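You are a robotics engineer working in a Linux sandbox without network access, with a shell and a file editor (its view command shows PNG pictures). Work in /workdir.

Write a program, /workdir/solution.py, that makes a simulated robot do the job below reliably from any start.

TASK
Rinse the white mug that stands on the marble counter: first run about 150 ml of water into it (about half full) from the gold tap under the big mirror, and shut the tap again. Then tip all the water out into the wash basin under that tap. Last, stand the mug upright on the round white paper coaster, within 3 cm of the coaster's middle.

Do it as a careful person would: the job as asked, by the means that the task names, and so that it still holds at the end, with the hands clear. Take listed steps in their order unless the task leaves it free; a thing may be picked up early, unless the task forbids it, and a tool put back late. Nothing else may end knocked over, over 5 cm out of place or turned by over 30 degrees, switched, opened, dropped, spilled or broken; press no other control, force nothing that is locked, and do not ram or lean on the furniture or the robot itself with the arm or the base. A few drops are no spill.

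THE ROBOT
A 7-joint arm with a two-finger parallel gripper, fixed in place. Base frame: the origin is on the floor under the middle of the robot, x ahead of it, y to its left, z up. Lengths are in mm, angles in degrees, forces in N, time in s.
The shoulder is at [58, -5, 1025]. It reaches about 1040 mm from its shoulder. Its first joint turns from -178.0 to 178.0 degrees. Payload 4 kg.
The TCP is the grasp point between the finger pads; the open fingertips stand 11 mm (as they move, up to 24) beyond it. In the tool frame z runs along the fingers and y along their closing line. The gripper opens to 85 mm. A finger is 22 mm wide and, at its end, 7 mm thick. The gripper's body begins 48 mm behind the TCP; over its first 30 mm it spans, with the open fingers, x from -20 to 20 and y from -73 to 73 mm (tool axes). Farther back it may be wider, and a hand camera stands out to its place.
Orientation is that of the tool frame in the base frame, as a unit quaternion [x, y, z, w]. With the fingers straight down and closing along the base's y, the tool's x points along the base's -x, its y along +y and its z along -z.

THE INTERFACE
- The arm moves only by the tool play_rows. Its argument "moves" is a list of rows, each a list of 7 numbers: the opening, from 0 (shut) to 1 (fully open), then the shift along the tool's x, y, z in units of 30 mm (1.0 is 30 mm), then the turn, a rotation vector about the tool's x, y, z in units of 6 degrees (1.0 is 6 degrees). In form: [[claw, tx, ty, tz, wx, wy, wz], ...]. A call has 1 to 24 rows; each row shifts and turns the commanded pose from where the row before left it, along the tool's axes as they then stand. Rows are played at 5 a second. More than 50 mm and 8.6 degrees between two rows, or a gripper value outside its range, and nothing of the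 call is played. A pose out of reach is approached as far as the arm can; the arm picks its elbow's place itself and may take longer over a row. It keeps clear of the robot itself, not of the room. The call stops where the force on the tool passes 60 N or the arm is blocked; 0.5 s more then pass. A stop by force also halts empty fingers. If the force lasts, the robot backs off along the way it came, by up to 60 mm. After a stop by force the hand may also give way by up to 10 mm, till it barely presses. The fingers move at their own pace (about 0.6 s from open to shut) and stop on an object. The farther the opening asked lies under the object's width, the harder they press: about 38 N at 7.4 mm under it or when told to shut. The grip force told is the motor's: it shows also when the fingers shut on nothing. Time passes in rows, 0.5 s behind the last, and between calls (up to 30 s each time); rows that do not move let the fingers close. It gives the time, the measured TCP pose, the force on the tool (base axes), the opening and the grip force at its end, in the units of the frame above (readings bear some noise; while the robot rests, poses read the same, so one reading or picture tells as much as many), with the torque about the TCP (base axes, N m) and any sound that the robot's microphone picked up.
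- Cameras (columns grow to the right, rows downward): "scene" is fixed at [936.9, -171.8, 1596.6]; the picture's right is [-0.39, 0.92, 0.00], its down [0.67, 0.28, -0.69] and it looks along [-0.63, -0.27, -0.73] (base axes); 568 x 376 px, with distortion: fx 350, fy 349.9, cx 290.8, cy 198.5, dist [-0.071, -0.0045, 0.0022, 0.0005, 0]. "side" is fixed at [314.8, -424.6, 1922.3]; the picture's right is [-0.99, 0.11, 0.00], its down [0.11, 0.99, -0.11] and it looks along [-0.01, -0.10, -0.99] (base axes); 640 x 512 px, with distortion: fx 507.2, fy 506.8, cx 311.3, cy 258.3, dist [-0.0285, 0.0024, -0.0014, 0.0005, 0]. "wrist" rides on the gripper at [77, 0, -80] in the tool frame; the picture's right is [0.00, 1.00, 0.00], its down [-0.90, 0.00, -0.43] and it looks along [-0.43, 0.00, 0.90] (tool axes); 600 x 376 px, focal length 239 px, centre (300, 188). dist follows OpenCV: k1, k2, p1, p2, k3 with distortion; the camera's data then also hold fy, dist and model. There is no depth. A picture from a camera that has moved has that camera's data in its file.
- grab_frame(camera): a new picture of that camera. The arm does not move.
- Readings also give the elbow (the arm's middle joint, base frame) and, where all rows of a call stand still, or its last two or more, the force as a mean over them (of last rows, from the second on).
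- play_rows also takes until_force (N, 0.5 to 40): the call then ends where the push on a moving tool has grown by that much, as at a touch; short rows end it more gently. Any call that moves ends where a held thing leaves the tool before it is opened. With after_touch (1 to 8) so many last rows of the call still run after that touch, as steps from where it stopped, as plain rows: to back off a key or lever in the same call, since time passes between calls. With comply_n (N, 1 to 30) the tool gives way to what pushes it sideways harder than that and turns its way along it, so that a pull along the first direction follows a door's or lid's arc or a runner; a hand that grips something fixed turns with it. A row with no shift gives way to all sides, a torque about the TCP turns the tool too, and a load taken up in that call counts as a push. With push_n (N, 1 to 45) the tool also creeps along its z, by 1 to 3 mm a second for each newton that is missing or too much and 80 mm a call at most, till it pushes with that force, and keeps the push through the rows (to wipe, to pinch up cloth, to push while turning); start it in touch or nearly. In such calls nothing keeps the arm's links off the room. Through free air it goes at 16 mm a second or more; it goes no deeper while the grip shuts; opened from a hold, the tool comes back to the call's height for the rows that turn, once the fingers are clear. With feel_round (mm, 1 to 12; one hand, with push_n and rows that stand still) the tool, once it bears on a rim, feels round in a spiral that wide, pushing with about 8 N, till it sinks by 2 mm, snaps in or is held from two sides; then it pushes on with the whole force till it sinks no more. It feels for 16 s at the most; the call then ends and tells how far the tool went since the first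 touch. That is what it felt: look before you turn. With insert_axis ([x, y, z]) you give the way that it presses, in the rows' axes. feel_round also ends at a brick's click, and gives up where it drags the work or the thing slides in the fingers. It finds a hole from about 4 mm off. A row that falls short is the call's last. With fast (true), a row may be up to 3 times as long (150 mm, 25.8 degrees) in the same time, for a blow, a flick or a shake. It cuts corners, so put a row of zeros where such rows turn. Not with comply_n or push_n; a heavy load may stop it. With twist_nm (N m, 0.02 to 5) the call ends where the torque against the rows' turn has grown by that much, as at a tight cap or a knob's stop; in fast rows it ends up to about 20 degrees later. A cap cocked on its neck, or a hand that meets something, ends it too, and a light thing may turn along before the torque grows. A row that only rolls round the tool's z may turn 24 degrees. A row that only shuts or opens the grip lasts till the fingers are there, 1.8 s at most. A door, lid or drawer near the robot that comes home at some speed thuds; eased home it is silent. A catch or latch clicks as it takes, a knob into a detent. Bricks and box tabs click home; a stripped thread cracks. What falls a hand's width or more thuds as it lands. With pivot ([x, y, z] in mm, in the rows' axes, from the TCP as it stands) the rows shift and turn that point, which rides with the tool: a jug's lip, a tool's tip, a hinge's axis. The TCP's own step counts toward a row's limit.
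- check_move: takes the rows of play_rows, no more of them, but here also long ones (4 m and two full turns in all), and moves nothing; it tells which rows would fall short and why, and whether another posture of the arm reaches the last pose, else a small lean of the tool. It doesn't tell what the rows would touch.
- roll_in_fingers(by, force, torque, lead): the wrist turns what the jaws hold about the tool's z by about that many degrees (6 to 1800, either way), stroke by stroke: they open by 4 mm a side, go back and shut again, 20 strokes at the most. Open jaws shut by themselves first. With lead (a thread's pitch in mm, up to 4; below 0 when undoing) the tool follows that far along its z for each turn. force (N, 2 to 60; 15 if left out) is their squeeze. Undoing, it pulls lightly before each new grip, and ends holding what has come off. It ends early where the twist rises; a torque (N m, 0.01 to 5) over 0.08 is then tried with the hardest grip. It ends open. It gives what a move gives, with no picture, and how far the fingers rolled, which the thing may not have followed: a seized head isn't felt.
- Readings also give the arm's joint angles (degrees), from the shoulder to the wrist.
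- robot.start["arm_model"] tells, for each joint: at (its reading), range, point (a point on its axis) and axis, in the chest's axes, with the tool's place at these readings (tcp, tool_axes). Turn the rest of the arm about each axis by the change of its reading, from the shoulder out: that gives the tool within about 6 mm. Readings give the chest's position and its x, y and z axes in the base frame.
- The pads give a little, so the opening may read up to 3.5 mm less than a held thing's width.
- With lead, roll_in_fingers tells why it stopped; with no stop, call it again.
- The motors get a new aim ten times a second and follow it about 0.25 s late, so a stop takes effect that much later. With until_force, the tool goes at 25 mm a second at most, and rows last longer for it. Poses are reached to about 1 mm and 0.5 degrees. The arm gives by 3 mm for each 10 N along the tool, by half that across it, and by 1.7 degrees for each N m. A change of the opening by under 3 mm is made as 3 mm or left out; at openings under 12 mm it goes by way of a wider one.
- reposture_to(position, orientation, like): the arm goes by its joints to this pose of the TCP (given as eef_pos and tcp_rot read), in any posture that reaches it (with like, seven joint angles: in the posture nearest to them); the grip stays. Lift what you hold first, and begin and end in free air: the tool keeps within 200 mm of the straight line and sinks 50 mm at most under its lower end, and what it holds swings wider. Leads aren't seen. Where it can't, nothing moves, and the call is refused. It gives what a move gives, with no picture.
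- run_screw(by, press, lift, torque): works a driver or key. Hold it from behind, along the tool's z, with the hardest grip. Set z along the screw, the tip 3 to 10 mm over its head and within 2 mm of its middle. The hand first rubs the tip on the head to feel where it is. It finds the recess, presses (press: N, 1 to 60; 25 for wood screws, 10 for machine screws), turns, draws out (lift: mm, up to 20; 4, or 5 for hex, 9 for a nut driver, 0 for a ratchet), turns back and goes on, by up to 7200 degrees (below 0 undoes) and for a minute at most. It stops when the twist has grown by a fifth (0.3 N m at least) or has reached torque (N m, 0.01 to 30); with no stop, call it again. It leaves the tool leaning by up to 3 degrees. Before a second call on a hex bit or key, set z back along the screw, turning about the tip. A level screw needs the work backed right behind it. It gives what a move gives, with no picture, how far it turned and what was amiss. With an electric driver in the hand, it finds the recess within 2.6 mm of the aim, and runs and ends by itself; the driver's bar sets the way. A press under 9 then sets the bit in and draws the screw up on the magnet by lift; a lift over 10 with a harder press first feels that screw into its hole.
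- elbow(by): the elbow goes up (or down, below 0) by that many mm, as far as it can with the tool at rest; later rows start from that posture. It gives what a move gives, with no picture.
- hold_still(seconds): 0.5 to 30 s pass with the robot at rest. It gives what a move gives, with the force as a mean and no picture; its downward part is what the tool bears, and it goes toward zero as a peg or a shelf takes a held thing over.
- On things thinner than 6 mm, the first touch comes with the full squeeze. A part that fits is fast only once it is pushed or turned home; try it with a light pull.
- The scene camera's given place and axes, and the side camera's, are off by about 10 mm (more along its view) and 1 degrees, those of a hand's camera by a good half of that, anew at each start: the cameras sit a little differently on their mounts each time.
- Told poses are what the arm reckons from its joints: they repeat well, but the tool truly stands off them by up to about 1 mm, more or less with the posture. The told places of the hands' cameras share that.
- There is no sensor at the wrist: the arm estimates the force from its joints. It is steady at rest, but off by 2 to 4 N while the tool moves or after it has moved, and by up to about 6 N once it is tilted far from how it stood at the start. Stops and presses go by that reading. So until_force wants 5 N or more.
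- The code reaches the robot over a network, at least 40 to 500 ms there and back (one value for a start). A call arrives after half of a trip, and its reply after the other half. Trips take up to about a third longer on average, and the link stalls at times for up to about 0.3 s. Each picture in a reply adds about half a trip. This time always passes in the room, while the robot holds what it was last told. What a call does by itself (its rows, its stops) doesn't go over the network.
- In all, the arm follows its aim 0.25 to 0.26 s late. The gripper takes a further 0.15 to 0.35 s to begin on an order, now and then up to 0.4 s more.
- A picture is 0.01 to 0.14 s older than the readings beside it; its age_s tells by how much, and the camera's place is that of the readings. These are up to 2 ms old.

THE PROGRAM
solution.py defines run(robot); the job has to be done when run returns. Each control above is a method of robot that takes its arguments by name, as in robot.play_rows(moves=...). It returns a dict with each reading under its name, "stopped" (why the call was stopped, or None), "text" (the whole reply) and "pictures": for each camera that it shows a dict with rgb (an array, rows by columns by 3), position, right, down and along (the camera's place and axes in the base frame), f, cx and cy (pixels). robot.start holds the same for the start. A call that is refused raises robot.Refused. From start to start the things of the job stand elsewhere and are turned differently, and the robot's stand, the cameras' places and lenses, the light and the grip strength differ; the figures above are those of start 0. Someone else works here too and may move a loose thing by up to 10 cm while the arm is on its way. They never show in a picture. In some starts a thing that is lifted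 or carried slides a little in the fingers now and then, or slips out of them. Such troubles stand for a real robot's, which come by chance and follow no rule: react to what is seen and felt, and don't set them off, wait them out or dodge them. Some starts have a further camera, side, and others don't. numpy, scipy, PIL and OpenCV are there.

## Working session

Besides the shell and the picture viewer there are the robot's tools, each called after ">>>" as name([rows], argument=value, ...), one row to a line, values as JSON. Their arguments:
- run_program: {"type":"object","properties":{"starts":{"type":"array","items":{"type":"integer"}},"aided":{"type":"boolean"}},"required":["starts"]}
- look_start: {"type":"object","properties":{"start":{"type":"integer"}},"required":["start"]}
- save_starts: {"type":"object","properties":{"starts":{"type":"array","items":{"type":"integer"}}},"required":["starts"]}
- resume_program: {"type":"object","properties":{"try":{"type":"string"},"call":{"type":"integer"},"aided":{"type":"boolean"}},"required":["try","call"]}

Start 0 reads:
t: 0.0
eef_pos: [407.8, -210.6, 1165.3]
tcp_rot: [0.0, 1.0, 0.001, -0.001]
wrist_force: [0.0, 0.0, 0.0]
torque: [0.0, 0.0, 0.0]
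gripper_width: 85.1
finger_force: 0.0
joint angles: [-16.4, 13.2, 20.7, 70.1, -4.6, 97.7, -144.0]
elbow: [152.1, -32.8, 1434.1]
chest position: [-0.1, -0.0, 1024.7]
chest axes: [[1.0, -0.0004, 0.0], [0.0004, 1.0, 0.0], [0.0, 0.0, 1.0]]
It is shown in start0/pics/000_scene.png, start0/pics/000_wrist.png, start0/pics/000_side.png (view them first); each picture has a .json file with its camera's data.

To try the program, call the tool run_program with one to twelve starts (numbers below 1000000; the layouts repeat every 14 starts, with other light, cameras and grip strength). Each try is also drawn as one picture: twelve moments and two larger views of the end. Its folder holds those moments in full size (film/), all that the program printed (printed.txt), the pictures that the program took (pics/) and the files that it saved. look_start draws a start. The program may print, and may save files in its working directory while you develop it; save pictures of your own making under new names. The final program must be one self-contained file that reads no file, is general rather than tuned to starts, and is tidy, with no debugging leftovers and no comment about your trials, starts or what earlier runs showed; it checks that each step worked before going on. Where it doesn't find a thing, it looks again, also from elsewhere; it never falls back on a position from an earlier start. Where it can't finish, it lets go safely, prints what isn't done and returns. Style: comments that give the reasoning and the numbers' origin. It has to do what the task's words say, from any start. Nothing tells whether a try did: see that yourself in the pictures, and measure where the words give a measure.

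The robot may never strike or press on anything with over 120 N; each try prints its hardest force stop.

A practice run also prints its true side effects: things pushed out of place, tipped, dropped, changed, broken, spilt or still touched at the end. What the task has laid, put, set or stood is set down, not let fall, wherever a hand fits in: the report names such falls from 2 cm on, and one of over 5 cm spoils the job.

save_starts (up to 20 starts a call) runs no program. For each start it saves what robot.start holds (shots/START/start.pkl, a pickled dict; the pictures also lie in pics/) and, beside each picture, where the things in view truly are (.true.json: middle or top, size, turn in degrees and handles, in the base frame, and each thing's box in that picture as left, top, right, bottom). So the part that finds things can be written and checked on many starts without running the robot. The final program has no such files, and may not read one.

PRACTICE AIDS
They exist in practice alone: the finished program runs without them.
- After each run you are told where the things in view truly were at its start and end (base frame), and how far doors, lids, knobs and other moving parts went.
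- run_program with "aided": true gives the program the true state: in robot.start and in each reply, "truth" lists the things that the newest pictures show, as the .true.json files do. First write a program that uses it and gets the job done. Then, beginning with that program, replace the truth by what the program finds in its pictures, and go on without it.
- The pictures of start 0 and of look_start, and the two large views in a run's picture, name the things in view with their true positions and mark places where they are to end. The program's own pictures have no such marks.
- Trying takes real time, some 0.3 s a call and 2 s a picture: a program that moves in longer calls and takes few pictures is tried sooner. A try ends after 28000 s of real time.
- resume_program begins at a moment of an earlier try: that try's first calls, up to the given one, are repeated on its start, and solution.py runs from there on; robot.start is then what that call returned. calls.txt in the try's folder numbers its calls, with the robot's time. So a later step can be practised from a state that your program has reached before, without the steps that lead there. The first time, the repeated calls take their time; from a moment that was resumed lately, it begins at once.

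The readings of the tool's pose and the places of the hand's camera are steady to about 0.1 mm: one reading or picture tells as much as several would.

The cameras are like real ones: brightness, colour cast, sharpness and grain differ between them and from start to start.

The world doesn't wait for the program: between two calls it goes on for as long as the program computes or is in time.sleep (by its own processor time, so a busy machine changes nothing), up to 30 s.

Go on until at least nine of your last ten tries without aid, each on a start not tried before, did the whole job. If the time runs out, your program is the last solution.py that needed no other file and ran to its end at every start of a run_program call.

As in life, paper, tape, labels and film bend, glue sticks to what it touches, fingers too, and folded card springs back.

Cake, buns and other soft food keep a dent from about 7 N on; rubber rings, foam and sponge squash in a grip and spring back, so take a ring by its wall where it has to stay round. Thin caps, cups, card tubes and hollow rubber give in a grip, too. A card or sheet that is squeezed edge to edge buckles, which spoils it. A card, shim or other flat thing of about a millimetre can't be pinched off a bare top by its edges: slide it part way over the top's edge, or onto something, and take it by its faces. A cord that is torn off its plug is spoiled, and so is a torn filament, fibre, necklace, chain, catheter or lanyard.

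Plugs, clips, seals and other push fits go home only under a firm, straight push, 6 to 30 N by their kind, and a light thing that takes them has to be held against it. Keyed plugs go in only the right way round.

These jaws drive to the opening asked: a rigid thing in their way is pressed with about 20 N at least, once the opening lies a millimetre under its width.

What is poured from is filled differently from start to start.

```bash
cd /workdir; ls -laR . | head -50; cat start0/pics/*.json; nproc; python3 -V; pip list 2>/dev/null
```

```text
.:
total 16
drwxr-xr-x  4 agent agent 4096 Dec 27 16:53 .
drwxr-xr-x 22 root  root  4096 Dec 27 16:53 ..
drwxr-xr-x  2 agent agent 4096 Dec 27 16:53 pics
drwxr-xr-x  3 agent agent 4096 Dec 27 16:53 start0

./pics:
total 8
drwxr-xr-x 2 agent agent 4096 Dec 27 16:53 .
drwxr-xr-x 4 agent agent 4096 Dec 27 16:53 ..

./start0:
total 12
drwxr-xr-x 3 agent agent 4096 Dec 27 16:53 .
drwxr-xr-x 4 agent agent 4096 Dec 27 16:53 ..
drwxr-xr-x 2 agent agent 4096 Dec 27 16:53 pics

./start0/pics:
total 1036
drwxr-xr-x 2 agent agent   4096 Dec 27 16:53 .
drwxr-xr-x 3 agent agent   4096 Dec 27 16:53 ..
-rw-r--r-- 1 agent agent    275 Jan  1  1970 000_scene.json
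-rw-r--r-- 1 agent agent 293913 Jan  1  1970 000_scene.png
-rw-r--r-- 1 agent agent    276 Jan  1  1970 000_side.json
-rw-r--r-- 1 agent agent 447789 Jan  1  1970 000_side.png
-rw-r--r-- 1 agent agent    193 Jan  1  1970 000_wrist.json
-rw-r--r-- 1 agent agent 290962 Jan  1  1970 000_wrist.png
{"position": [936.9, -171.8, 1596.6], "right": [-0.3881, 0.9216, 0.0], "down": [0.6707, 0.2825, -0.6858], "along": [-0.6321, -0.2662, -0.7278], "f": 350.0, "cx": 290.8, "cy": 198.5, "fy": 349.9, "dist": [-0.071, -0.0045, 0.0022, 0.0005, 0], "model": "radial", "age_s": 0.041}{"position": [314.8, -424.6, 1922.3], "right": [-0.9937, 0.1125, 0.0], "down": [0.1119, 0.9881, -0.1055], "along": [-0.0119, -0.1048, -0.9944], "f": 507.2, "cx": 311.3, "cy": 258.3, "fy": 506.8, "dist": [-0.0285, 0.0024, -0.0014, 0.0005, 0], "model": "radial", "age_s": 0.045}{"position": [330.9, -210.2, 1245.1], "right": [-0.001, 1.0, 0.0011], "down": [0.9032, 0.0004, 0.4292], "along": [0.4292, 0.0015, -0.9032], "f": 238.8, "cx": 300.0, "cy": 188.0, "age_s": 0.038}2
Python 3.13.15
```

View /workdir/start0/pics/000_scene.png

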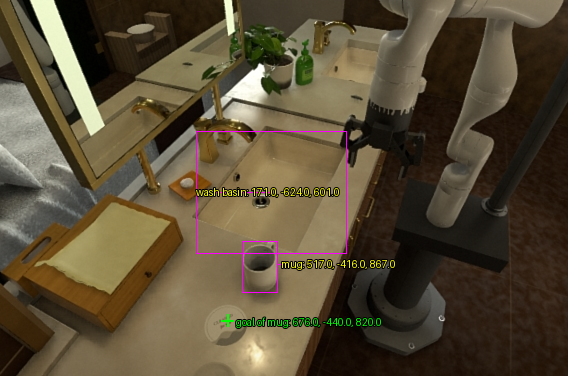

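View /workdir/start0/pics/000_wrist.png

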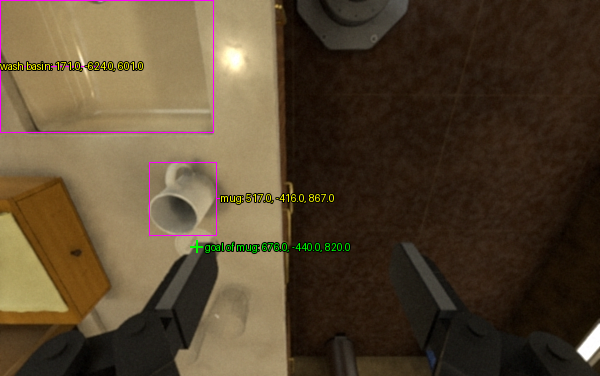

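View /workdir/start0/pics/000_side.png

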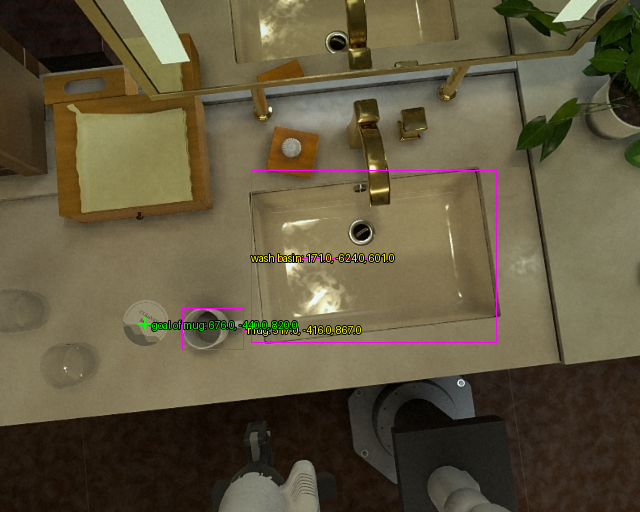

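>>> save_starts(starts=[0,1,2,3,4,5,6,7,8,9,10,11,12,13,14,15,16,17,18,19])

```text
shots/0: start.pkl, pics/000_scene.true.json, pics/000_wrist.true.json, pics/000_side.true.json
shots/1: start.pkl, pics/000_scene.true.json, pics/000_wrist.true.json, pics/000_side.true.json
shots/2: start.pkl, pics/000_scene.true.json, pics/000_wrist.true.json, pics/000_side.true.json
shots/3: start.pkl, pics/000_scene.true.json, pics/000_wrist.true.json, pics/000_side.true.json
shots/4: start.pkl, pics/000_scene.true.json, pics/000_wrist.true.json, pics/000_side.true.json
shots/5: start.pkl, pics/000_scene.true.json, pics/000_wrist.true.json, pics/000_side.true.json
shots/6: start.pkl, pics/000_scene.true.json, pics/000_wrist.true.json, pics/000_side.true.json
shots/7: start.pkl, pics/000_scene.true.json, pics/000_wrist.true.json, pics/000_side.true.json
shots/8: start.pkl, pics/000_scene.true.json, pics/000_wrist.true.json, pics/000_side.true.json
shots/9: start.pkl, pics/000_scene.true.json, pics/000_wrist.true.json, pics/000_side.true.json
shots/10: start.pkl, pics/000_scene.true.json, pics/000_wrist.true.json, pics/000_side.true.json
shots/11: start.pkl, pics/000_scene.true.json, pics/000_wrist.true.json, pics/000_side.true.json
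shots/12: start.pkl, pics/000_scene.true.json, pics/000_wrist.true.json, pics/000_side.true.json
shots/13: start.pkl, pics/000_scene.true.json, pics/000_wrist.true.json, pics/000_side.true.json
shots/14: start.pkl, pics/000_scene.true.json, pics/000_wrist.true.json, pics/000_side.true.json
shots/15: start.pkl, pics/000_scene.true.json, pics/000_wrist.true.json, pics/000_side.true.json
shots/16: start.pkl, pics/000_scene.true.json, pics/000_wrist.true.json, pics/000_side.true.json
shots/17: start.pkl, pics/000_scene.true.json, pics/000_wrist.true.json, pics/000_side.true.json
shots/18: start.pkl, pics/000_scene.true.json, pics/000_wrist.true.json, pics/000_side.true.json
shots/19: start.pkl, pics/000_scene.true.json, pics/000_wrist.true.json, pics/000_side.true.json
```

>>> look_start(start=1)

```text
t: 0.0
eef_pos: [451.1, -88.3, 1135.7]
tcp_rot: [0.0, 1.0, 0.0, 0.0]
wrist_force: [0.0, 0.0, 0.0]
torque: [0.0, 0.0, 0.0]
gripper_width: 85.2
finger_force: 0.1
joint angles: [14.0, 12.7, 35.7, 77.5, -7.4, 92.1, -159.2]
elbow: [154.9, 16.9, 1434.3]
chest position: [-0.0, 0.1, 1024.8]
chest axes: [[1.0, 0.0, 0.0], [0.0, 1.0, 0.0], [0.0, 0.0, 1.0]]
pictures: runs/002_start1/pics/000_scene.png, runs/002_start1/pics/000_wrist.png, runs/002_start1/pics/000_side.png
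```

```bash
cd /workdir; ls -R shots/0 runs; cat shots/0/pics/*.true.json; python3 -c "
import pickle
d=pickle.load(open('shots/0/start.pkl','rb'))
for k,v in d.items():
    if k=='pictures':
        for c,p in v.items(): print(c,{a:(b if a!='rgb' else b.shape) for a,b in p.items()})
    else: print(k,v)
import cv2,scipy,numpy; print(cv2.__version__,scipy.__version__,numpy.__version__)
"
```

```text
runs:
002_start1

runs/002_start1:
pics

runs/002_start1/pics:
000_scene.json
000_scene.png
000_side.json
000_side.png
000_wrist.json
000_wrist.png

shots/0:
pics
start.pkl

shots/0/pics:
000_scene.json
000_scene.png
000_scene.true.json
000_side.json
000_side.png
000_side.true.json
000_wrist.json
000_wrist.png
000_wrist.true.json
{"time_s": 0.0, "things": [{"name": "mug", "centre": [517.0, -416.0, 867.0], "size": [116.0, 78.0, 95.0], "yaw": 180.0, "tilt": 0, "foot_top_z": [820.0, 915.0], "handles": [[463.0, -416.0, 875.0]], "box": [242, 241, 277, 292]}, {"name": "wash basin", "centre": [171.0, -624.0, 601.0], "size": [556.0, 559.0, 398.0], "yaw": 180.0, "tilt": 0, "foot_top_z": [402.0, 800.0], "box": [196, 131, 346, 253]}, {"name": "right coaster", "top": [676.0, -440.0, 820.0], "size": [96.0, 96.0], "yaw": 164.0}]}{"time_s": 0.0, "things": [{"name": "mug", "centre": [517.0, -416.0, 867.0], "size": [116.0, 78.0, 95.0], "yaw": 180.0, "tilt": 0, "foot_top_z": [820.0, 915.0], "handles": [[463.0, -416.0, 875.0]], "box": [182, 308, 243, 349]}, {"name": "wash basin", "centre": [171.0, -624.0, 601.0], "size": [556.0, 559.0, 398.0], "yaw": 180.0, "tilt": 0, "foot_top_z": [402.0, 800.0], "box": [251, 170, 496, 342]}, {"name": "right coaster", "top": [676.0, -440.0, 820.0], "size": [96.0, 96.0], "yaw": 164.0}]}{"time_s": 0.0, "things": [{"name": "mug", "centre": [517.0, -416.0, 867.0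], "size": [116.0, 78.0, 95.0], "yaw": 180.0, "tilt": 0, "foot_top_z": [820.0, 915.0], "handles": [[463.0, -416.0, 875.0]], "box": [149, 162, 216, 235]}, {"name": "wash basin", "centre": [171.0, -624.0, 601.0], "size": [556.0, 559.0, 398.0], "yaw": 180.0, "tilt": 0, "foot_top_z": [402.0, 800.0], "box": [0, 0, 213, 132]}, {"name": "right coaster", "top": [676.0, -440.0, 820.0], "size": [96.0, 96.0], "yaw": 164.0}]}stopped None
text t: 0.0
eef_pos: [407.8, -210.6, 1165.3]
tcp_rot: [0.0, 1.0, 0.001, -0.001]
wrist_force: [0.0, 0.0, 0.0]
torque: [0.0, 0.0, 0.0]
gripper_width: 85.1
finger_force: 0.0
joint angles: [-16.4, 13.2, 20.7, 70.1, -4.6, 97.7, -144.0]
elbow: [152.1, -32.8, 1434.1]
chest position: [-0.1, -0.0, 1024.7]
chest axes: [[1.0, -0.0004, 0.0], [0.0004, 1.0, 0.0], [0.0, 0.0, 1.0]]
t 0.0
eef_pos [407.8, -210.6, 1165.3]
tcp_rot [0.0, 1.0, 0.001, -0.001]
wrist_force [0.0, 0.0, 0.0]
torque [0.0, 0.0, 0.0]
gripper_width 85.1
finger_force 0.0
joint angles [-16.4, 13.2, 20.7, 70.1, -4.6, 97.7, -144.0]
elbow [152.1, -32.8, 1434.1]
chest position [-0.1, -0.0, 1024.7]
chest axes [[1.0, -0.0004, 0.0], [0.0004, 1.0, 0.0], [0.0, 0.0, 1.0]]
scene {'position': array([ 936.9, -171.8, 1596.6]), 'right': array([-0.3881,  0.9216,  0.    ]), 'down': array([ 0.6707,  0.2825, -0.6858]), 'along': array([-0.6321, -0.2662, -0.7278]), 'f': 350.0, 'cx': 290.8, 'cy': 198.5, 'fy': 349.9, 'dist': array([-0.071 , -0.0045,  0.0022,  0.0005,  0.    ]), 'model': 'radial', 'age_s': 0.041, 'rgb': (376, 568, 3)}
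wrist {'position': array([ 330.9, -210.2, 1245.1]), 'right': array([-0.001 ,  1.    ,  0.0011]), 'down': array([9.032e-01, 4.000e-04, 4.292e-01]), 'along': array([ 0.4292,  0.0015, -0.9032]), 'f': 238.8, 'cx': 300.0, 'cy': 188.0, 'age_s': 0.038, 'rgb': (376, 600, 3)}
side {'position': array([ 314.8, -424.6, 1922.3]), 'right': array([-0.9937,  0.1125,  0.    ]), 'down': array([ 0.1119,  0.9881, -0.1055]), 'along': array([-0.0119, -0.1048, -0.9944]), 'f': 507.2, 'cx': 311.3, 'cy': 258.3, 'fy': 506.8, 'dist': array([-0.0285,  0.0024, -0.0014,  0.0005,  0.    ]), 'model': 'radial', 'age_s': 0.045, 'rgb': (512, 640, 3)}
arm_model {'at': [-16.41, 13.16, 20.66, 70.1, -4.64, 97.67, -144.02], 'range': [[-175.0, 175.0], [-126.0, 126.0], [-175.0, 175.0], [2.0, 145.0], [-175.0, 175.0], [-117.0, 117.0], [-175.0, 175.0]], 'point': [[60.0, 0.0, -128.4], [58.5, -5.2, 0.0], [102.6, -24.8, 204.9], [152.3, -33.2, 409.2], [323.4, -149.5, 436.0], [408.5, -211.0, 449.9], [408.3, -210.6, 282.5]], 'axis': [[0.0, 0.0, 1.0], [0.2825, 0.9593, 0.0], [-0.2183, 0.0643, -0.9738], [0.5939, 0.8005, -0.0803], [-0.8024, 0.5822, -0.1312], [0.5873, 0.8094, 0.0], [0.0018, -0.0013, 1.0]], 'slides': [False, False, False, False, False, False, False], 'tcp': [408.0, -210.4, 140.4], 'tool_axes': [[-1.0, -0.0004, 0.0018], [-0.0004, 1.0, 0.0013], [-0.0018, 0.0013, -1.0]]}
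4.12.0 1.16.1 2.3.5
```

```bash
cd /workdir; python3 -c "
import pickle,json,glob
for s in range(20):
    d=pickle.load(open(f'shots/{s}/start.pkl','rb'))
    print(s,d['eef_pos'],{c:(p['rgb'].shape[:2],[round(x) for x in p['position']],round(p['f'])) for c,p in d['pictures'].items()})
    seen={}
    for f in glob.glob(f'shots/{s}/pics/*.true.json'):
        t=json.load(open(f))
        for o in (t if isinstance(t,list) else t.get('things',t)):
            o=dict(o); o.pop('box',None); seen[o.get('name')]=o
    for o in seen.values(): print('    ',o)
"
```

```text
0 [407.8, -210.6, 1165.3] {'scene': ((376, 568), [937, -172, 1597], 350), 'wrist': ((376, 600), [331, -210, 1245], 239), 'side': ((512, 640), [315, -425, 1922], 507)}
     {'name': 'mug', 'centre': [517.0, -416.0, 867.0], 'size': [116.0, 78.0, 95.0], 'yaw': 180.0, 'tilt': 0, 'foot_top_z': [820.0, 915.0], 'handles': [[463.0, -416.0, 875.0]]}
     {'name': 'wash basin', 'centre': [171.0, -624.0, 601.0], 'size': [556.0, 559.0, 398.0], 'yaw': 180.0, 'tilt': 0, 'foot_top_z': [402.0, 800.0]}
     {'name': 'right coaster', 'top': [676.0, -440.0, 820.0], 'size': [96.0, 96.0], 'yaw': 164.0}
1 [451.1, -88.3, 1135.7] {'scene': ((376, 568), [959, 308, 1587], 372), 'wrist': ((376, 600), [375, -88, 1216], 239), 'side': ((512, 640), [621, 59, 2249], 540)}
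     {'name': 'mug', 'centre': [679.0, 126.0, 867.0], 'size': [116.0, 78.0, 95.0], 'yaw': -135.0, 'tilt': 0, 'foot_top_z': [820.0, 915.0], 'handles': [[641.0, 88.0, 875.0]]}
     {'name': 'wash basin', 'centre': [350.0, -462.0, 601.0], 'size': [556.0, 559.0, 398.0], 'yaw': -135.0, 'tilt': 0, 'foot_top_z': [402.0, 800.0]}
     {'name': 'right coaster', 'top': [602.0, -156.0, 820.0], 'size': [96.0, 96.0], 'yaw': -152.0}
     {'name': 'paper coaster', 'centre': [602.0, -156.0, 820.0], 'size': [100.0, 100.0, 0.0], 'yaw': -173.0, 'tilt': 0, 'foot_top_z': [820.0, 820.0]}
     {'name': 'polishing cloth', 'centre': [787.0, -232.0, 919.0], 'corners': [[770.0, -375.0, 918.0], [969.0, -232.0, 918.0], [795.0, -85.0, 921.0], [637.0, -243.0, 921.0]], 'top_z': 924.0, 'own_corners': [[928.0, -221.0, 921.0], [777.0, -375.0, 921.0], [770.0, -375.0, 918.0], [969.0, -232.0, 918.0]], 'lies_open': 0.54}
2 [368.2, -76.3, 1187.1] {'scene': ((376, 568), [61, 526, 1769], 440), 'wrist': ((376, 600), [291, -76, 1267], 239), 'side': ((512, 640), [666, 658, 1890], 418)}
     {'name': 'mug', 'centre': [515.0, 567.0, 867.0], 'size': [116.0, 78.0, 95.0], 'yaw': -90.0, 'tilt': 0, 'foot_top_z': [820.0, 915.0], 'handles': [[515.0, 513.0, 875.0]]}
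     {'name': 'wash basin', 'centre': [674.0, 221.0, 601.0], 'size': [556.0, 559.0, 398.0], 'yaw': -90.0, 'tilt': 0, 'foot_top_z': [402.0, 800.0]}
     {'name': 'right coaster', 'top': [595.0, 692.0, 820.0], 'size': [96.0, 96.0], 'yaw': -127.0}
3 [14.8, -376.0, 1109.3] {'scene': ((376, 568), [901, 82, 1531], 420), 'wrist': ((376, 600), [-62, -376, 1189], 239), 'side': ((512, 640), [492, -550, 1902], 460)}
     {'name': 'mug', 'centre': [643.0, -325.0, 867.0], 'size': [116.0, 78.0, 95.0], 'yaw': 180.0, 'tilt': 0, 'foot_top_z': [820.0, 915.0], 'handles': [[589.0, -325.0, 875.0]]}
     {'name': 'wash basin', 'centre': [271.0, -574.0, 601.0], 'size': [556.0, 559.0, 398.0], 'yaw': 180.0, 'tilt': 0, 'foot_top_z': [402.0, 800.0]}
     {'name': 'right coaster', 'top': [752.0, -493.0, 820.0], 'size': [96.0, 96.0], 'yaw': -22.0}
     {'name': 'hair slide', 'centre': [-298.0, -370.0, 840.0], 'size': [60.0, 16.0, 10.0], 'yaw': 83.0, 'tilt': 0, 'foot_top_z': [835.0, 845.0]}
4 [85.9, -366.0, 1111.6] {'scene': ((376, 568), [912, -581, 1694], 359), 'wrist': ((376, 600), [10, -366, 1191], 239), 'side': ((512, 640), [456, -692, 2212], 672)}
     {'name': 'mug', 'centre': [726.0, -500.0, 867.0], 'size': [116.0, 78.0, 95.0], 'yaw': 180.0, 'tilt': 0, 'foot_top_z': [820.0, 915.0], 'handles': [[672.0, -500.0, 875.0]]}
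     {'name': 'wash basin', 'centre': [271.0, -674.0, 601.0], 'size': [556.0, 559.0, 398.0], 'yaw': -180.0, 'tilt': 0, 'foot_top_z': [402.0, 800.0]}
     {'name': 'right coaster', 'top': [608.0, -643.0, 820.0], 'size': [96.0, 96.0], 'yaw': 1.0}
5 [24.7, -375.5, 1174.8] {'scene': ((376, 568), [-335, -873, 1460], 418), 'wrist': ((376, 600), [-53, -376, 1254], 239), 'side': ((512, 640), [571, -450, 1831], 442)}
     {'name': 'mug', 'centre': [624.0, -493.0, 867.0], 'size': [116.0, 78.0, 95.0], 'yaw': 180.0, 'tilt': 0, 'foot_top_z': [820.0, 915.0], 'handles': [[570.0, -493.0, 875.0]]}
     {'name': 'wash basin', 'centre': [221.0, -674.0, 601.0], 'size': [556.0, 559.0, 398.0], 'yaw': -180.0, 'tilt': 0, 'foot_top_z': [402.0, 800.0]}
     {'name': 'right coaster', 'top': [647.0, -593.0, 820.0], 'size': [96.0, 96.0], 'yaw': -163.0}
6 [46.4, -373.0, 1131.3] {'scene': ((376, 568), [875, -749, 1667], 398), 'wrist': ((376, 600), [-31, -372, 1211], 239), 'side': ((512, 640), [395, -297, 1828], 505)}
     {'name': 'mug', 'centre': [684.0, -480.0, 867.0], 'size': [116.0, 78.0, 95.0], 'yaw': 180.0, 'tilt': 0, 'foot_top_z': [820.0, 915.0], 'handles': [[630.0, -480.0, 875.0]]}
     {'name': 'wash basin', 'centre': [221.0, -674.0, 601.0], 'size': [556.0, 559.0, 398.0], 'yaw': -180.0, 'tilt': 0, 'foot_top_z': [402.0, 800.0]}
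     {'name': 'right coaster', 'top': [576.0, -648.0, 820.0], 'size': [96.0, 96.0], 'yaw': -87.0}
7 [155.9, -342.0, 1166.9] {'scene': ((376, 568), [1210, -334, 2058], 444), 'wrist': ((376, 600), [79, -342, 1247], 239), 'side': ((512, 640), [165, -584, 1896], 380)}
     {'name': 'mug', 'centre': [840.0, -237.0, 867.0], 'size': [116.0, 78.0, 95.0], 'yaw': 180.0, 'tilt': 0, 'foot_top_z': [820.0, 915.0], 'handles': [[786.0, -237.0, 875.0]]}
     {'name': 'wash basin', 'centre': [321.0, -574.0, 601.0], 'size': [556.0, 559.0, 398.0], 'yaw': 180.0, 'tilt': 0, 'foot_top_z': [402.0, 800.0]}
     {'name': 'right coaster', 'top': [754.0, -412.0, 820.0], 'size': [96.0, 96.0], 'yaw': 166.0}
8 [404.9, -184.4, 1145.8] {'scene': ((376, 568), [-76, 673, 1980], 455), 'wrist': ((376, 600), [328, -184, 1225], 239), 'side': ((512, 640), [684, 399, 1834], 510)}
     {'name': 'mug', 'centre': [531.0, 231.0, 867.0], 'size': [116.0, 78.0, 95.0], 'yaw': -90.0, 'tilt': 0, 'foot_top_z': [820.0, 915.0], 'handles': [[531.0, 177.0, 875.0]]}
     {'name': 'wash basin', 'centre': [574.0, -79.0, 601.0], 'size': [556.0, 559.0, 398.0], 'yaw': -90.0, 'tilt': 0, 'foot_top_z': [402.0, 800.0]}
     {'name': 'right coaster', 'top': [442.0, 464.0, 820.0], 'size': [96.0, 96.0], 'yaw': 22.0}
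     {'name': 'basin tap knob', 'centre': [748.0, -190.0, 879.0], 'handles': [[748.0, -190.0, 881.0]], 'moves': 'turns', 'axis': [0.0, 0.0, 1.0], 'pivot': [748.0, -190.0, 875.0], 'now': 0.0, 'shut_open': [0.0, 90.0]}
9 [409.9, -312.3, 1123.2] {'scene': ((376, 568), [892, -632, 1705], 380), 'wrist': ((376, 600), [334, -313, 1203], 239), 'side': ((512, 640), [130, -734, 1836], 473)}
     {'name': 'mug', 'centre': [672.0, -608.0, 867.0], 'size': [116.0, 78.0, 95.0], 'yaw': 180.0, 'tilt': 0, 'foot_top_z': [820.0, 915.0], 'handles': [[618.0, -608.0, 875.0]]}
     {'name': 'wash basin', 'centre': [271.0, -674.0, 601.0], 'size': [556.0, 559.0, 398.0], 'yaw': 180.0, 'tilt': 0, 'foot_top_z': [402.0, 800.0]}
     {'name': 'right coaster', 'top': [658.0, -501.0, 820.0], 'size': [96.0, 96.0], 'yaw': -45.0}
     {'name': 'paper coaster', 'centre': [658.0, -501.0, 820.0], 'size': [100.0, 100.0, 0.0], 'yaw': -65.0, 'tilt': 0, 'foot_top_z': [820.0, 820.0]}
10 [48.4, -372.9, 1195.8] {'scene': ((376, 568), [-307, -580, 1648], 400), 'wrist': ((376, 600), [-28, -373, 1275], 239), 'side': ((512, 640), [565, -619, 1860], 466)}
     {'name': 'mug', 'centre': [535.0, -354.0, 867.0], 'size': [116.0, 78.0, 95.0], 'yaw': 180.0, 'tilt': 0, 'foot_top_z': [820.0, 915.0], 'handles': [[481.0, -354.0, 875.0]]}
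     {'name': 'wash basin', 'centre': [171.0, -624.0, 601.0], 'size': [556.0, 559.0, 398.0], 'yaw': 180.0, 'tilt': 0, 'foot_top_z': [402.0, 800.0]}
     {'name': 'right coaster', 'top': [669.0, -486.0, 820.0], 'size': [96.0, 96.0], 'yaw': -170.0}
11 [123.6, -355.1, 1137.6] {'scene': ((376, 568), [1020, -408, 1598], 356), 'wrist': ((376, 600), [46, -355, 1218], 239), 'side': ((512, 640), [396, -672, 1877], 473)}
     {'name': 'mug', 'centre': [668.0, -293.0, 867.0], 'size': [116.0, 78.0, 95.0], 'yaw': 180.0, 'tilt': 0, 'foot_top_z': [820.0, 915.0], 'handles': [[614.0, -293.0, 875.0]]}
     {'name': 'wash basin', 'centre': [221.0, -624.0, 601.0], 'size': [556.0, 559.0, 398.0], 'yaw': -180.0, 'tilt': 0, 'foot_top_z': [402.0, 800.0]}
     {'name': 'right coaster', 'top': [691.0, -579.0, 820.0], 'size': [96.0, 96.0], 'yaw': -156.0}
12 [268.8, 263.4, 1129.8] {'scene': ((376, 568), [687, -699, 1793], 498), 'wrist': ((376, 600), [192, 264, 1209], 239), 'side': ((512, 640), [500, 398, 1887], 431)}
     {'name': 'mug', 'centre': [413.0, 435.0, 867.0], 'size': [116.0, 78.0, 95.0], 'yaw': -90.0, 'tilt': 0, 'foot_top_z': [820.0, 915.0], 'handles': [[413.0, 381.0, 875.0]]}
     {'name': 'wash basin', 'centre': [624.0, 71.0, 601.0], 'size': [556.0, 559.0, 398.0], 'yaw': -90.0, 'tilt': 0, 'foot_top_z': [402.0, 800.0]}
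     {'name': 'right coaster', 'top': [597.0, 583.0, 820.0], 'size': [96.0, 96.0], 'yaw': 21.0}
13 [25.3, -375.6, 1122.0] {'scene': ((376, 568), [1095, -302, 1903], 485), 'wrist': ((376, 600), [-51, -375, 1202], 239), 'side': ((512, 640), [434, -599, 1847], 490)}
     {'name': 'mug', 'centre': [643.0, -428.0, 867.0], 'size': [116.0, 78.0, 95.0], 'yaw': 180.0, 'tilt': 0, 'foot_top_z': [820.0, 915.0], 'handles': [[589.0, -428.0, 875.0]]}
     {'name': 'wash basin', 'centre': [221.0, -624.0, 601.0], 'size': [556.0, 559.0, 398.0], 'yaw': -180.0, 'tilt': 0, 'foot_top_z': [402.0, 800.0]}
     {'name': 'right coaster', 'top': [628.0, -571.0, 820.0], 'size': [96.0, 96.0], 'yaw': -92.0}
14 [-50.5, -373.0, 1150.7] {'scene': ((376, 568), [902, -175, 1632], 346), 'wrist': ((376, 600), [-128, -372, 1230], 239), 'side': ((512, 640), [412, -603, 1917], 492)}
     {'name': 'mug', 'centre': [517.0, -416.0, 867.0], 'size': [116.0, 78.0, 95.0], 'yaw': 180.0, 'tilt': 0, 'foot_top_z': [820.0, 915.0], 'handles': [[463.0, -416.0, 875.0]]}
     {'name': 'wash basin', 'centre': [171.0, -624.0, 601.0], 'size': [556.0, 559.0, 398.0], 'yaw': 180.0, 'tilt': 0, 'foot_top_z': [402.0, 800.0]}
     {'name': 'right coaster', 'top': [676.0, -440.0, 820.0], 'size': [96.0, 96.0], 'yaw': 164.0}
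15 [310.9, -338.5, 1092.2] {'scene': ((376, 568), [477, 750, 1863], 485), 'wrist': ((376, 600), [233, -338, 1172], 239), 'side': ((512, 640), [797, -165, 1867], 459)}
     {'name': 'mug', 'centre': [679.0, 126.0, 867.0], 'size': [116.0, 78.0, 95.0], 'yaw': -135.0, 'tilt': 0, 'foot_top_z': [820.0, 915.0], 'handles': [[641.0, 88.0, 875.0]]}
     {'name': 'wash basin', 'centre': [350.0, -462.0, 601.0], 'size': [556.0, 559.0, 398.0], 'yaw': -135.0, 'tilt': 0, 'foot_top_z': [402.0, 800.0]}
     {'name': 'right coaster', 'top': [602.0, -156.0, 820.0], 'size': [96.0, 96.0], 'yaw': -152.0}
     {'name': 'soap dish', 'centre': [563.0, -463.0, 826.0], 'size': [101.0, 101.0, 12.0], 'yaw': -152.0, 'tilt': 0, 'foot_top_z': [820.0, 832.0]}
     {'name': 'guest soap', 'centre': [570.0, -468.0, 835.0], 'size': [43.0, 43.0, 13.0], 'yaw': -105.0, 'tilt': 0, 'foot_top_z': [828.0, 841.0]}
     {'name': 'basin tap knob', 'centre': [395.0, -663.0, 879.0], 'handles': [[395.0, -663.0, 881.0]], 'moves': 'turns', 'axis': [0.0, 0.0, 1.0], 'pivot': [395.0, -663.0, 875.0], 'now': 0.0, 'shut_open': [0.0, 90.0]}
     {'name': 'wash basin stopper', 'centre': [338.0, -444.0, 679.0], 'handles': [[338.0, -444.0, 692.0]], 'moves': 'turns', 'axis': [-0.29, -0.96, 0.0], 'pivot': [338.0, -444.0, 679.0], 'now': 90.0, 'shut_open': [0.0, 90.0]}
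     {'name': 'paper coaster', 'centre': [602.0, -156.0, 820.0], 'size': [100.0, 100.0, 0.0], 'yaw': -173.0, 'tilt': 0, 'foot_top_z': [820.0, 820.0]}
16 [451.6, 67.5, 1117.4] {'scene': ((376, 568), [302, 806, 1724], 353), 'wrist': ((376, 600), [374, 67, 1197], 239), 'side': ((512, 640), [707, 368, 1888], 540)}
     {'name': 'mug', 'centre': [515.0, 567.0, 867.0], 'size': [116.0, 78.0, 95.0], 'yaw': -90.0, 'tilt': 0, 'foot_top_z': [820.0, 915.0], 'handles': [[515.0, 513.0, 875.0]]}
     {'name': 'wash basin', 'centre': [674.0, 221.0, 601.0], 'size': [556.0, 559.0, 398.0], 'yaw': -90.0, 'tilt': 0, 'foot_top_z': [402.0, 800.0]}
     {'name': 'right coaster', 'top': [595.0, 692.0, 820.0], 'size': [96.0, 96.0], 'yaw': -127.0}
17 [364.7, -92.0, 1150.2] {'scene': ((376, 568), [1148, -485, 1500], 373), 'wrist': ((376, 600), [288, -92, 1230], 239), 'side': ((512, 640), [480, -395, 1908], 425)}
     {'name': 'mug', 'centre': [643.0, -325.0, 867.0], 'size': [116.0, 78.0, 95.0], 'yaw': 180.0, 'tilt': 0, 'foot_top_z': [820.0, 915.0], 'handles': [[589.0, -325.0, 875.0]]}
     {'name': 'wash basin', 'centre': [271.0, -574.0, 601.0], 'size': [556.0, 559.0, 398.0], 'yaw': 180.0, 'tilt': 0, 'foot_top_z': [402.0, 800.0]}
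     {'name': 'right coaster', 'top': [752.0, -493.0, 820.0], 'size': [96.0, 96.0], 'yaw': -22.0}
18 [-41.1, -374.1, 1163.6] {'scene': ((376, 568), [814, -879, 1760], 399), 'wrist': ((376, 600), [-119, -374, 1244], 239), 'side': ((512, 640), [261, -427, 1914], 557)}
     {'name': 'mug', 'centre': [726.0, -500.0, 867.0], 'size': [116.0, 78.0, 95.0], 'yaw': 180.0, 'tilt': 0, 'foot_top_z': [820.0, 915.0], 'handles': [[672.0, -500.0, 875.0]]}
     {'name': 'wash basin', 'centre': [271.0, -674.0, 601.0], 'size': [556.0, 559.0, 398.0], 'yaw': 180.0, 'tilt': 0, 'foot_top_z': [402.0, 800.0]}
     {'name': 'right coaster', 'top': [608.0, -643.0, 820.0], 'size': [96.0, 96.0], 'yaw': 1.0}
     {'name': 'hair slide', 'centre': [-298.0, -470.0, 840.0], 'size': [60.0, 16.0, 10.0], 'yaw': 83.0, 'tilt': 0, 'foot_top_z': [835.0, 845.0]}
19 [372.2, -281.5, 1095.8] {'scene': ((376, 568), [-660, -736, 1681], 498), 'wrist': ((376, 600), [296, -281, 1176], 239), 'side': ((512, 640), [267, -671, 1864], 441)}
     {'name': 'mug', 'centre': [624.0, -493.0, 867.0], 'size': [116.0, 78.0, 95.0], 'yaw': 180.0, 'tilt': 0, 'foot_top_z': [820.0, 915.0], 'handles': [[570.0, -493.0, 875.0]]}
     {'name': 'wash basin', 'centre': [221.0, -674.0, 601.0], 'size': [556.0, 559.0, 398.0], 'yaw': 180.0, 'tilt': 0, 'foot_top_z': [402.0, 800.0]}
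     {'name': 'right coaster', 'top': [647.0, -593.0, 820.0], 'size': [96.0, 96.0], 'yaw': -163.0}
```

```bash
cd /workdir; mkdir -p dev view; cat > dev/mont.py <<'E'
import pickle,sys,cv2,numpy as np
def mont(imgs,cols,labels=None):
    h=max(i.shape[0] for i in imgs); w=max(i.shape[1] for i in imgs)
    rows=(len(imgs)+cols-1)//cols
    M=np.zeros((rows*h,cols*w,3),np.uint8)
    for k,i in enumerate(imgs):
        r,c=divmod(k,cols); M[r*h:r*h+i.shape[0],c*w:c*w+i.shape[1]]=i
        if labels: cv2.putText(M,str(labels[k]),(c*w+4,r*h+18),0,0.6,(0,255,0),2)
    return M
if __name__=='__main__':
    cam=sys.argv[1]; ss=list(map(int,sys.argv[3:]))
    ims=[pickle.load(open(f'shots/{s}/start.pkl','rb'))['pictures'][cam]['rgb'][...,::-1] for s in ss]
    cv2.imwrite(sys.argv[2],mont(ims,3,ss))
E
python3 dev/mont.py scene view/a.png 1 2 3 4 5 6 7 8 9; python3 dev/mont.py side view/b.png 1 2 3 4 5 6 7 8 9; python3 dev/mont.py scene view/c.png 10 11 12 13 14 15 16 17 18
```

```text
(no output)
```

View /workdir/view/a.png

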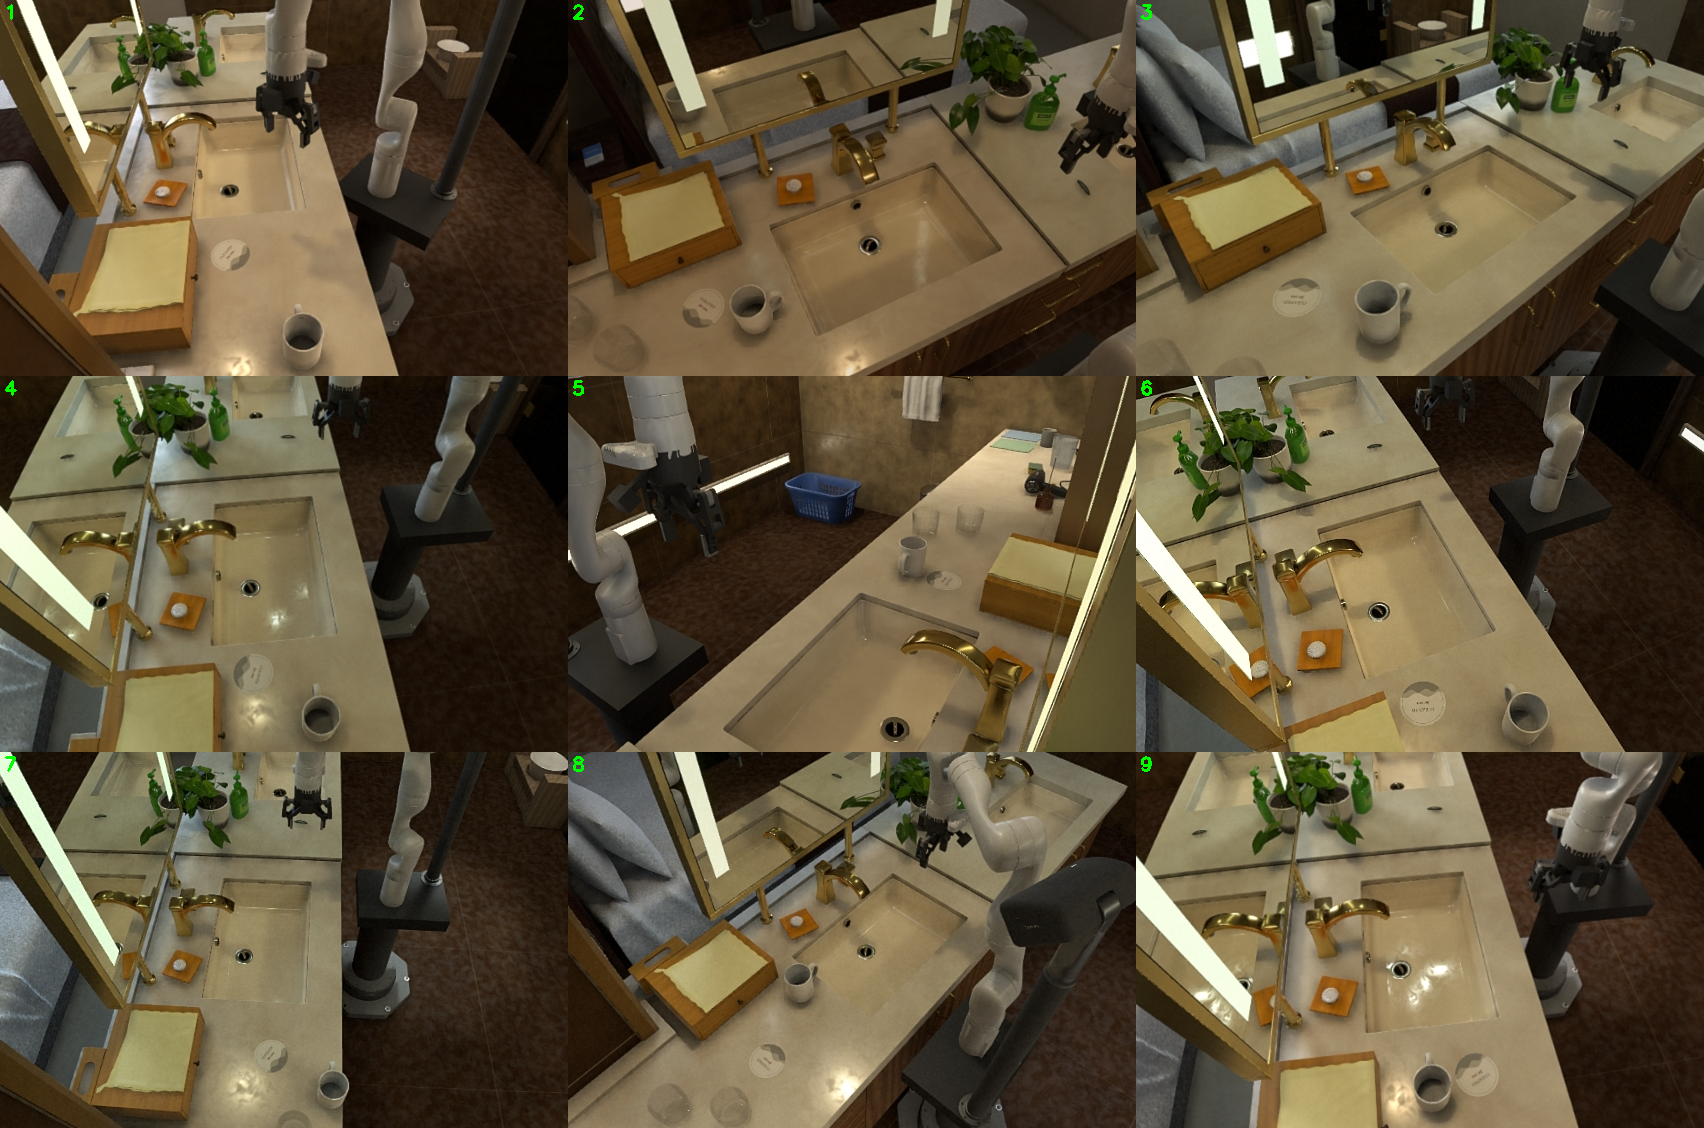

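View /workdir/view/b.png

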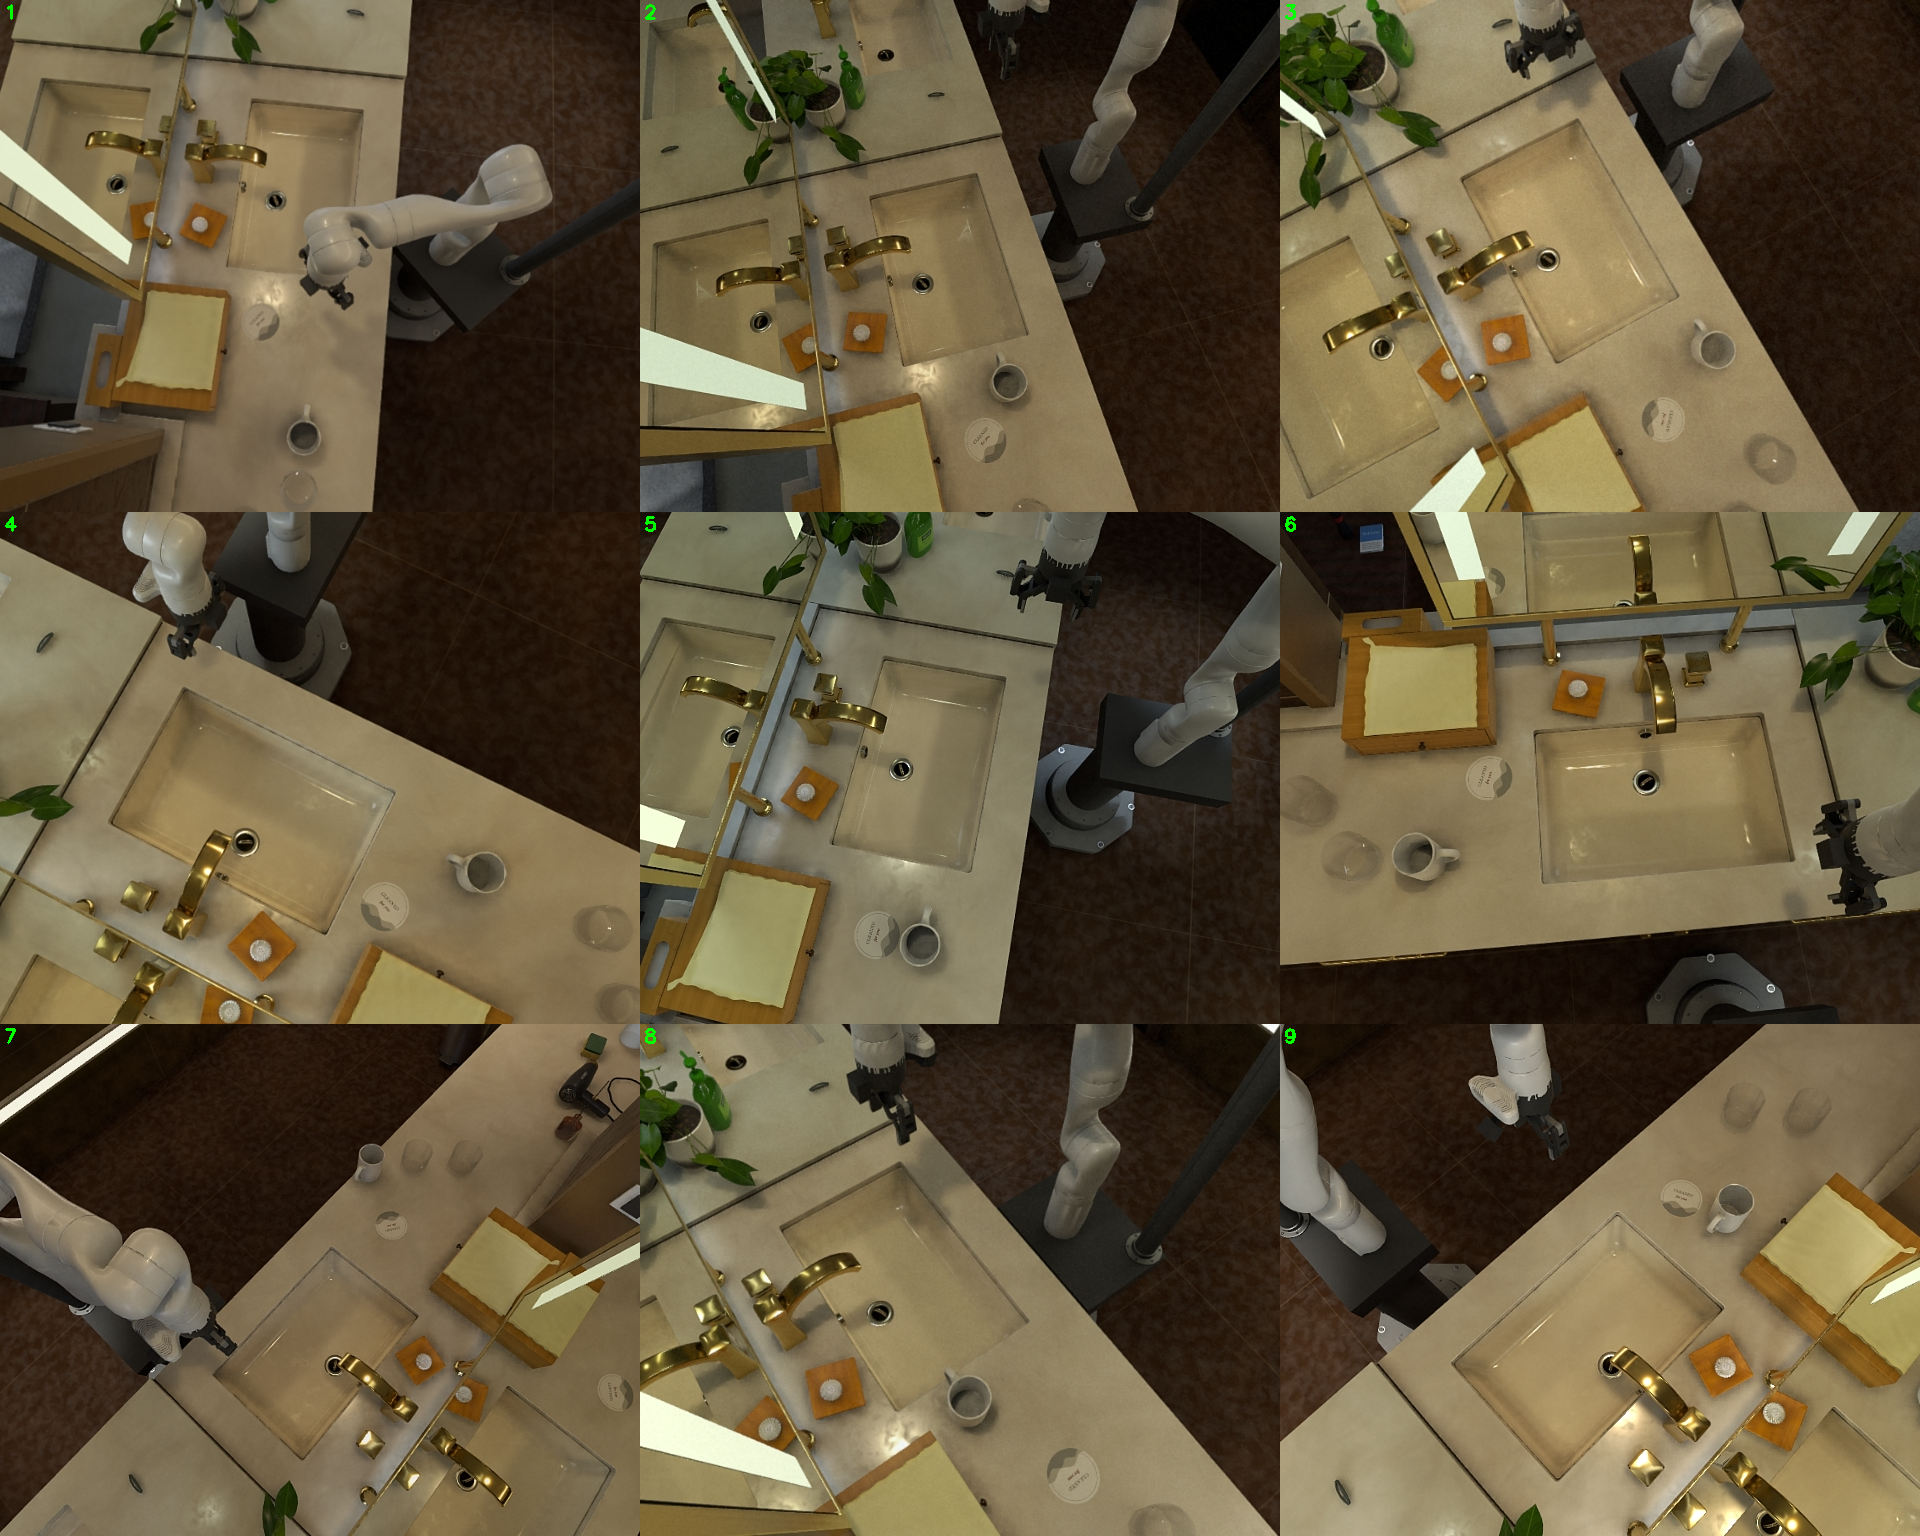

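```bash
cd /workdir; cat > dev/base.py <<'E'
import numpy as np, cv2, pickle, time, json
from scipy.spatial.transform import Rotation as Rot
def rz(d): return Rot.from_euler('z',d,degrees=True).as_matrix()
def tool_frame(az, el, roll=0):
    """z along azimuth az, el below the horizontal; x (camera side) up/forward."""
    a,e=np.radians([az,el])
    z=np.array([np.cos(a)*np.cos(e),np.sin(a)*np.cos(e),-np.sin(e)])
    x=np.array([np.cos(a)*np.sin(e),np.sin(a)*np.sin(e),np.cos(e)])
    return np.column_stack([x,np.cross(z,x),z])@rz(roll)
class Arm:
    def __init__(s,robot):
        s.r=robot; s.last=robot.start; s.claw=1.0; s.n=0; s.log=[]
    @property
    def p(s): return np.array(s.last['eef_pos'],float)
    @property
    def R(s): return Rot.from_quat(s.last['tcp_rot']).as_matrix()
    def rows(s,p,R,step=45,turn=8):
        p0,R0=s.p,s.R
        rv=Rot.from_matrix(R0.T@R).as_rotvec(degrees=True)
        n=int(max(1,np.ceil(np.linalg.norm(p-p0)/step),np.ceil(np.linalg.norm(rv)/turn)))
        out=[]
        for i in range(n):
            Ri=R0@Rot.from_rotvec(rv*i/n,degrees=True).as_matrix()
            out.append([s.claw,*(Ri.T@(p-p0)/n/30),*(rv/n/6)])
        return [[float(v) for v in r] for r in out]
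    def go(s,p,R=None,step=45,turn=8,**k):
        p=np.array(p,float); R=s.R if R is None else R
        rows=s.rows(p,R,step,turn)
        for i in range(0,len(rows),24):
            s.last=s.r.play_rows(moves=rows[i:i+24],**k)
            if s.last['stopped']: break
        s.show('go',np.round(s.p-p,1))
        return s.last
    def jump(s,p,R,like=None):
        k={} if like is None else {'like':like}
        s.last=s.r.reposture_to(position=[float(v) for v in p],orientation=[float(v) for v in Rot.from_matrix(R).as_quat()],**k)
        s.show('jump',np.round(s.p-p,1))
    def grip(s,c,n=1):
        s.claw=c; s.last=s.r.play_rows(moves=[[c,0,0,0,0,0,0]]*n); s.show('grip')
    def show(s,*a):
        l=s.last
        print(*a,'t',l['t'],l['eef_pos'],'F',l['wrist_force'],'T',l['torque'],'w',l['gripper_width'],l['finger_force'],'q',l['joint angles'],l['stopped'] or '', l.get('sound',''))
    def look(s,cam='wrist',tag=''):
        r=s.r.grab_frame(camera=cam); pic=r['pictures'][cam]
        s.log.append(dict(pic=pic,tag=tag,cam=cam,p=s.p,R=s.R,truth=r.get('truth'),t=r.get('t')))
        pickle.dump(s.log,open('log.pkl','wb'))
        return pic
def things(r):
    t=r['truth']
    return {o['name']:o for o in t}
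E
cat > dev/e1.py <<'E'
def run(robot):
    A=Arm(robot)
    print(robot.start['truth'])
    T=things(robot.start); b=T['wash basin']; yaw=b['yaw']; o=np.array([*b['centre'][:2],0]); B=rz(yaw)
    W=lambda *v:o+B@np.array(v,float)
    A.go(A.p+[0,0,50]); print(A.last.keys()); print(A.last['text'])
    A.jump(W(0,-250,1150),tool_frame(yaw+90,60))
    A.look()
    for (x,y,z,az,el) in [(0,-250,1150,90,40),(0,-150,1050,90,30),(110,-50,1000,90,30),(110,50,1000,90,50),(150,0,920,110,20),(160,-80,900,135,15),(0,-150,900,90,10),(0,-150,900,90,45),(-160,-80,920,50,20),(-150,-150,1050,90,60),(-350,-200,1100,90,65),(-400,-250,1100,150,60)]:
        A.go(W(x,y,z),tool_frame(yaw+az,el)); A.look(tag=str((x,y,z,az,el)))
E
cat dev/base.py dev/e1.py > solution.py
```

```text
(no output)
```

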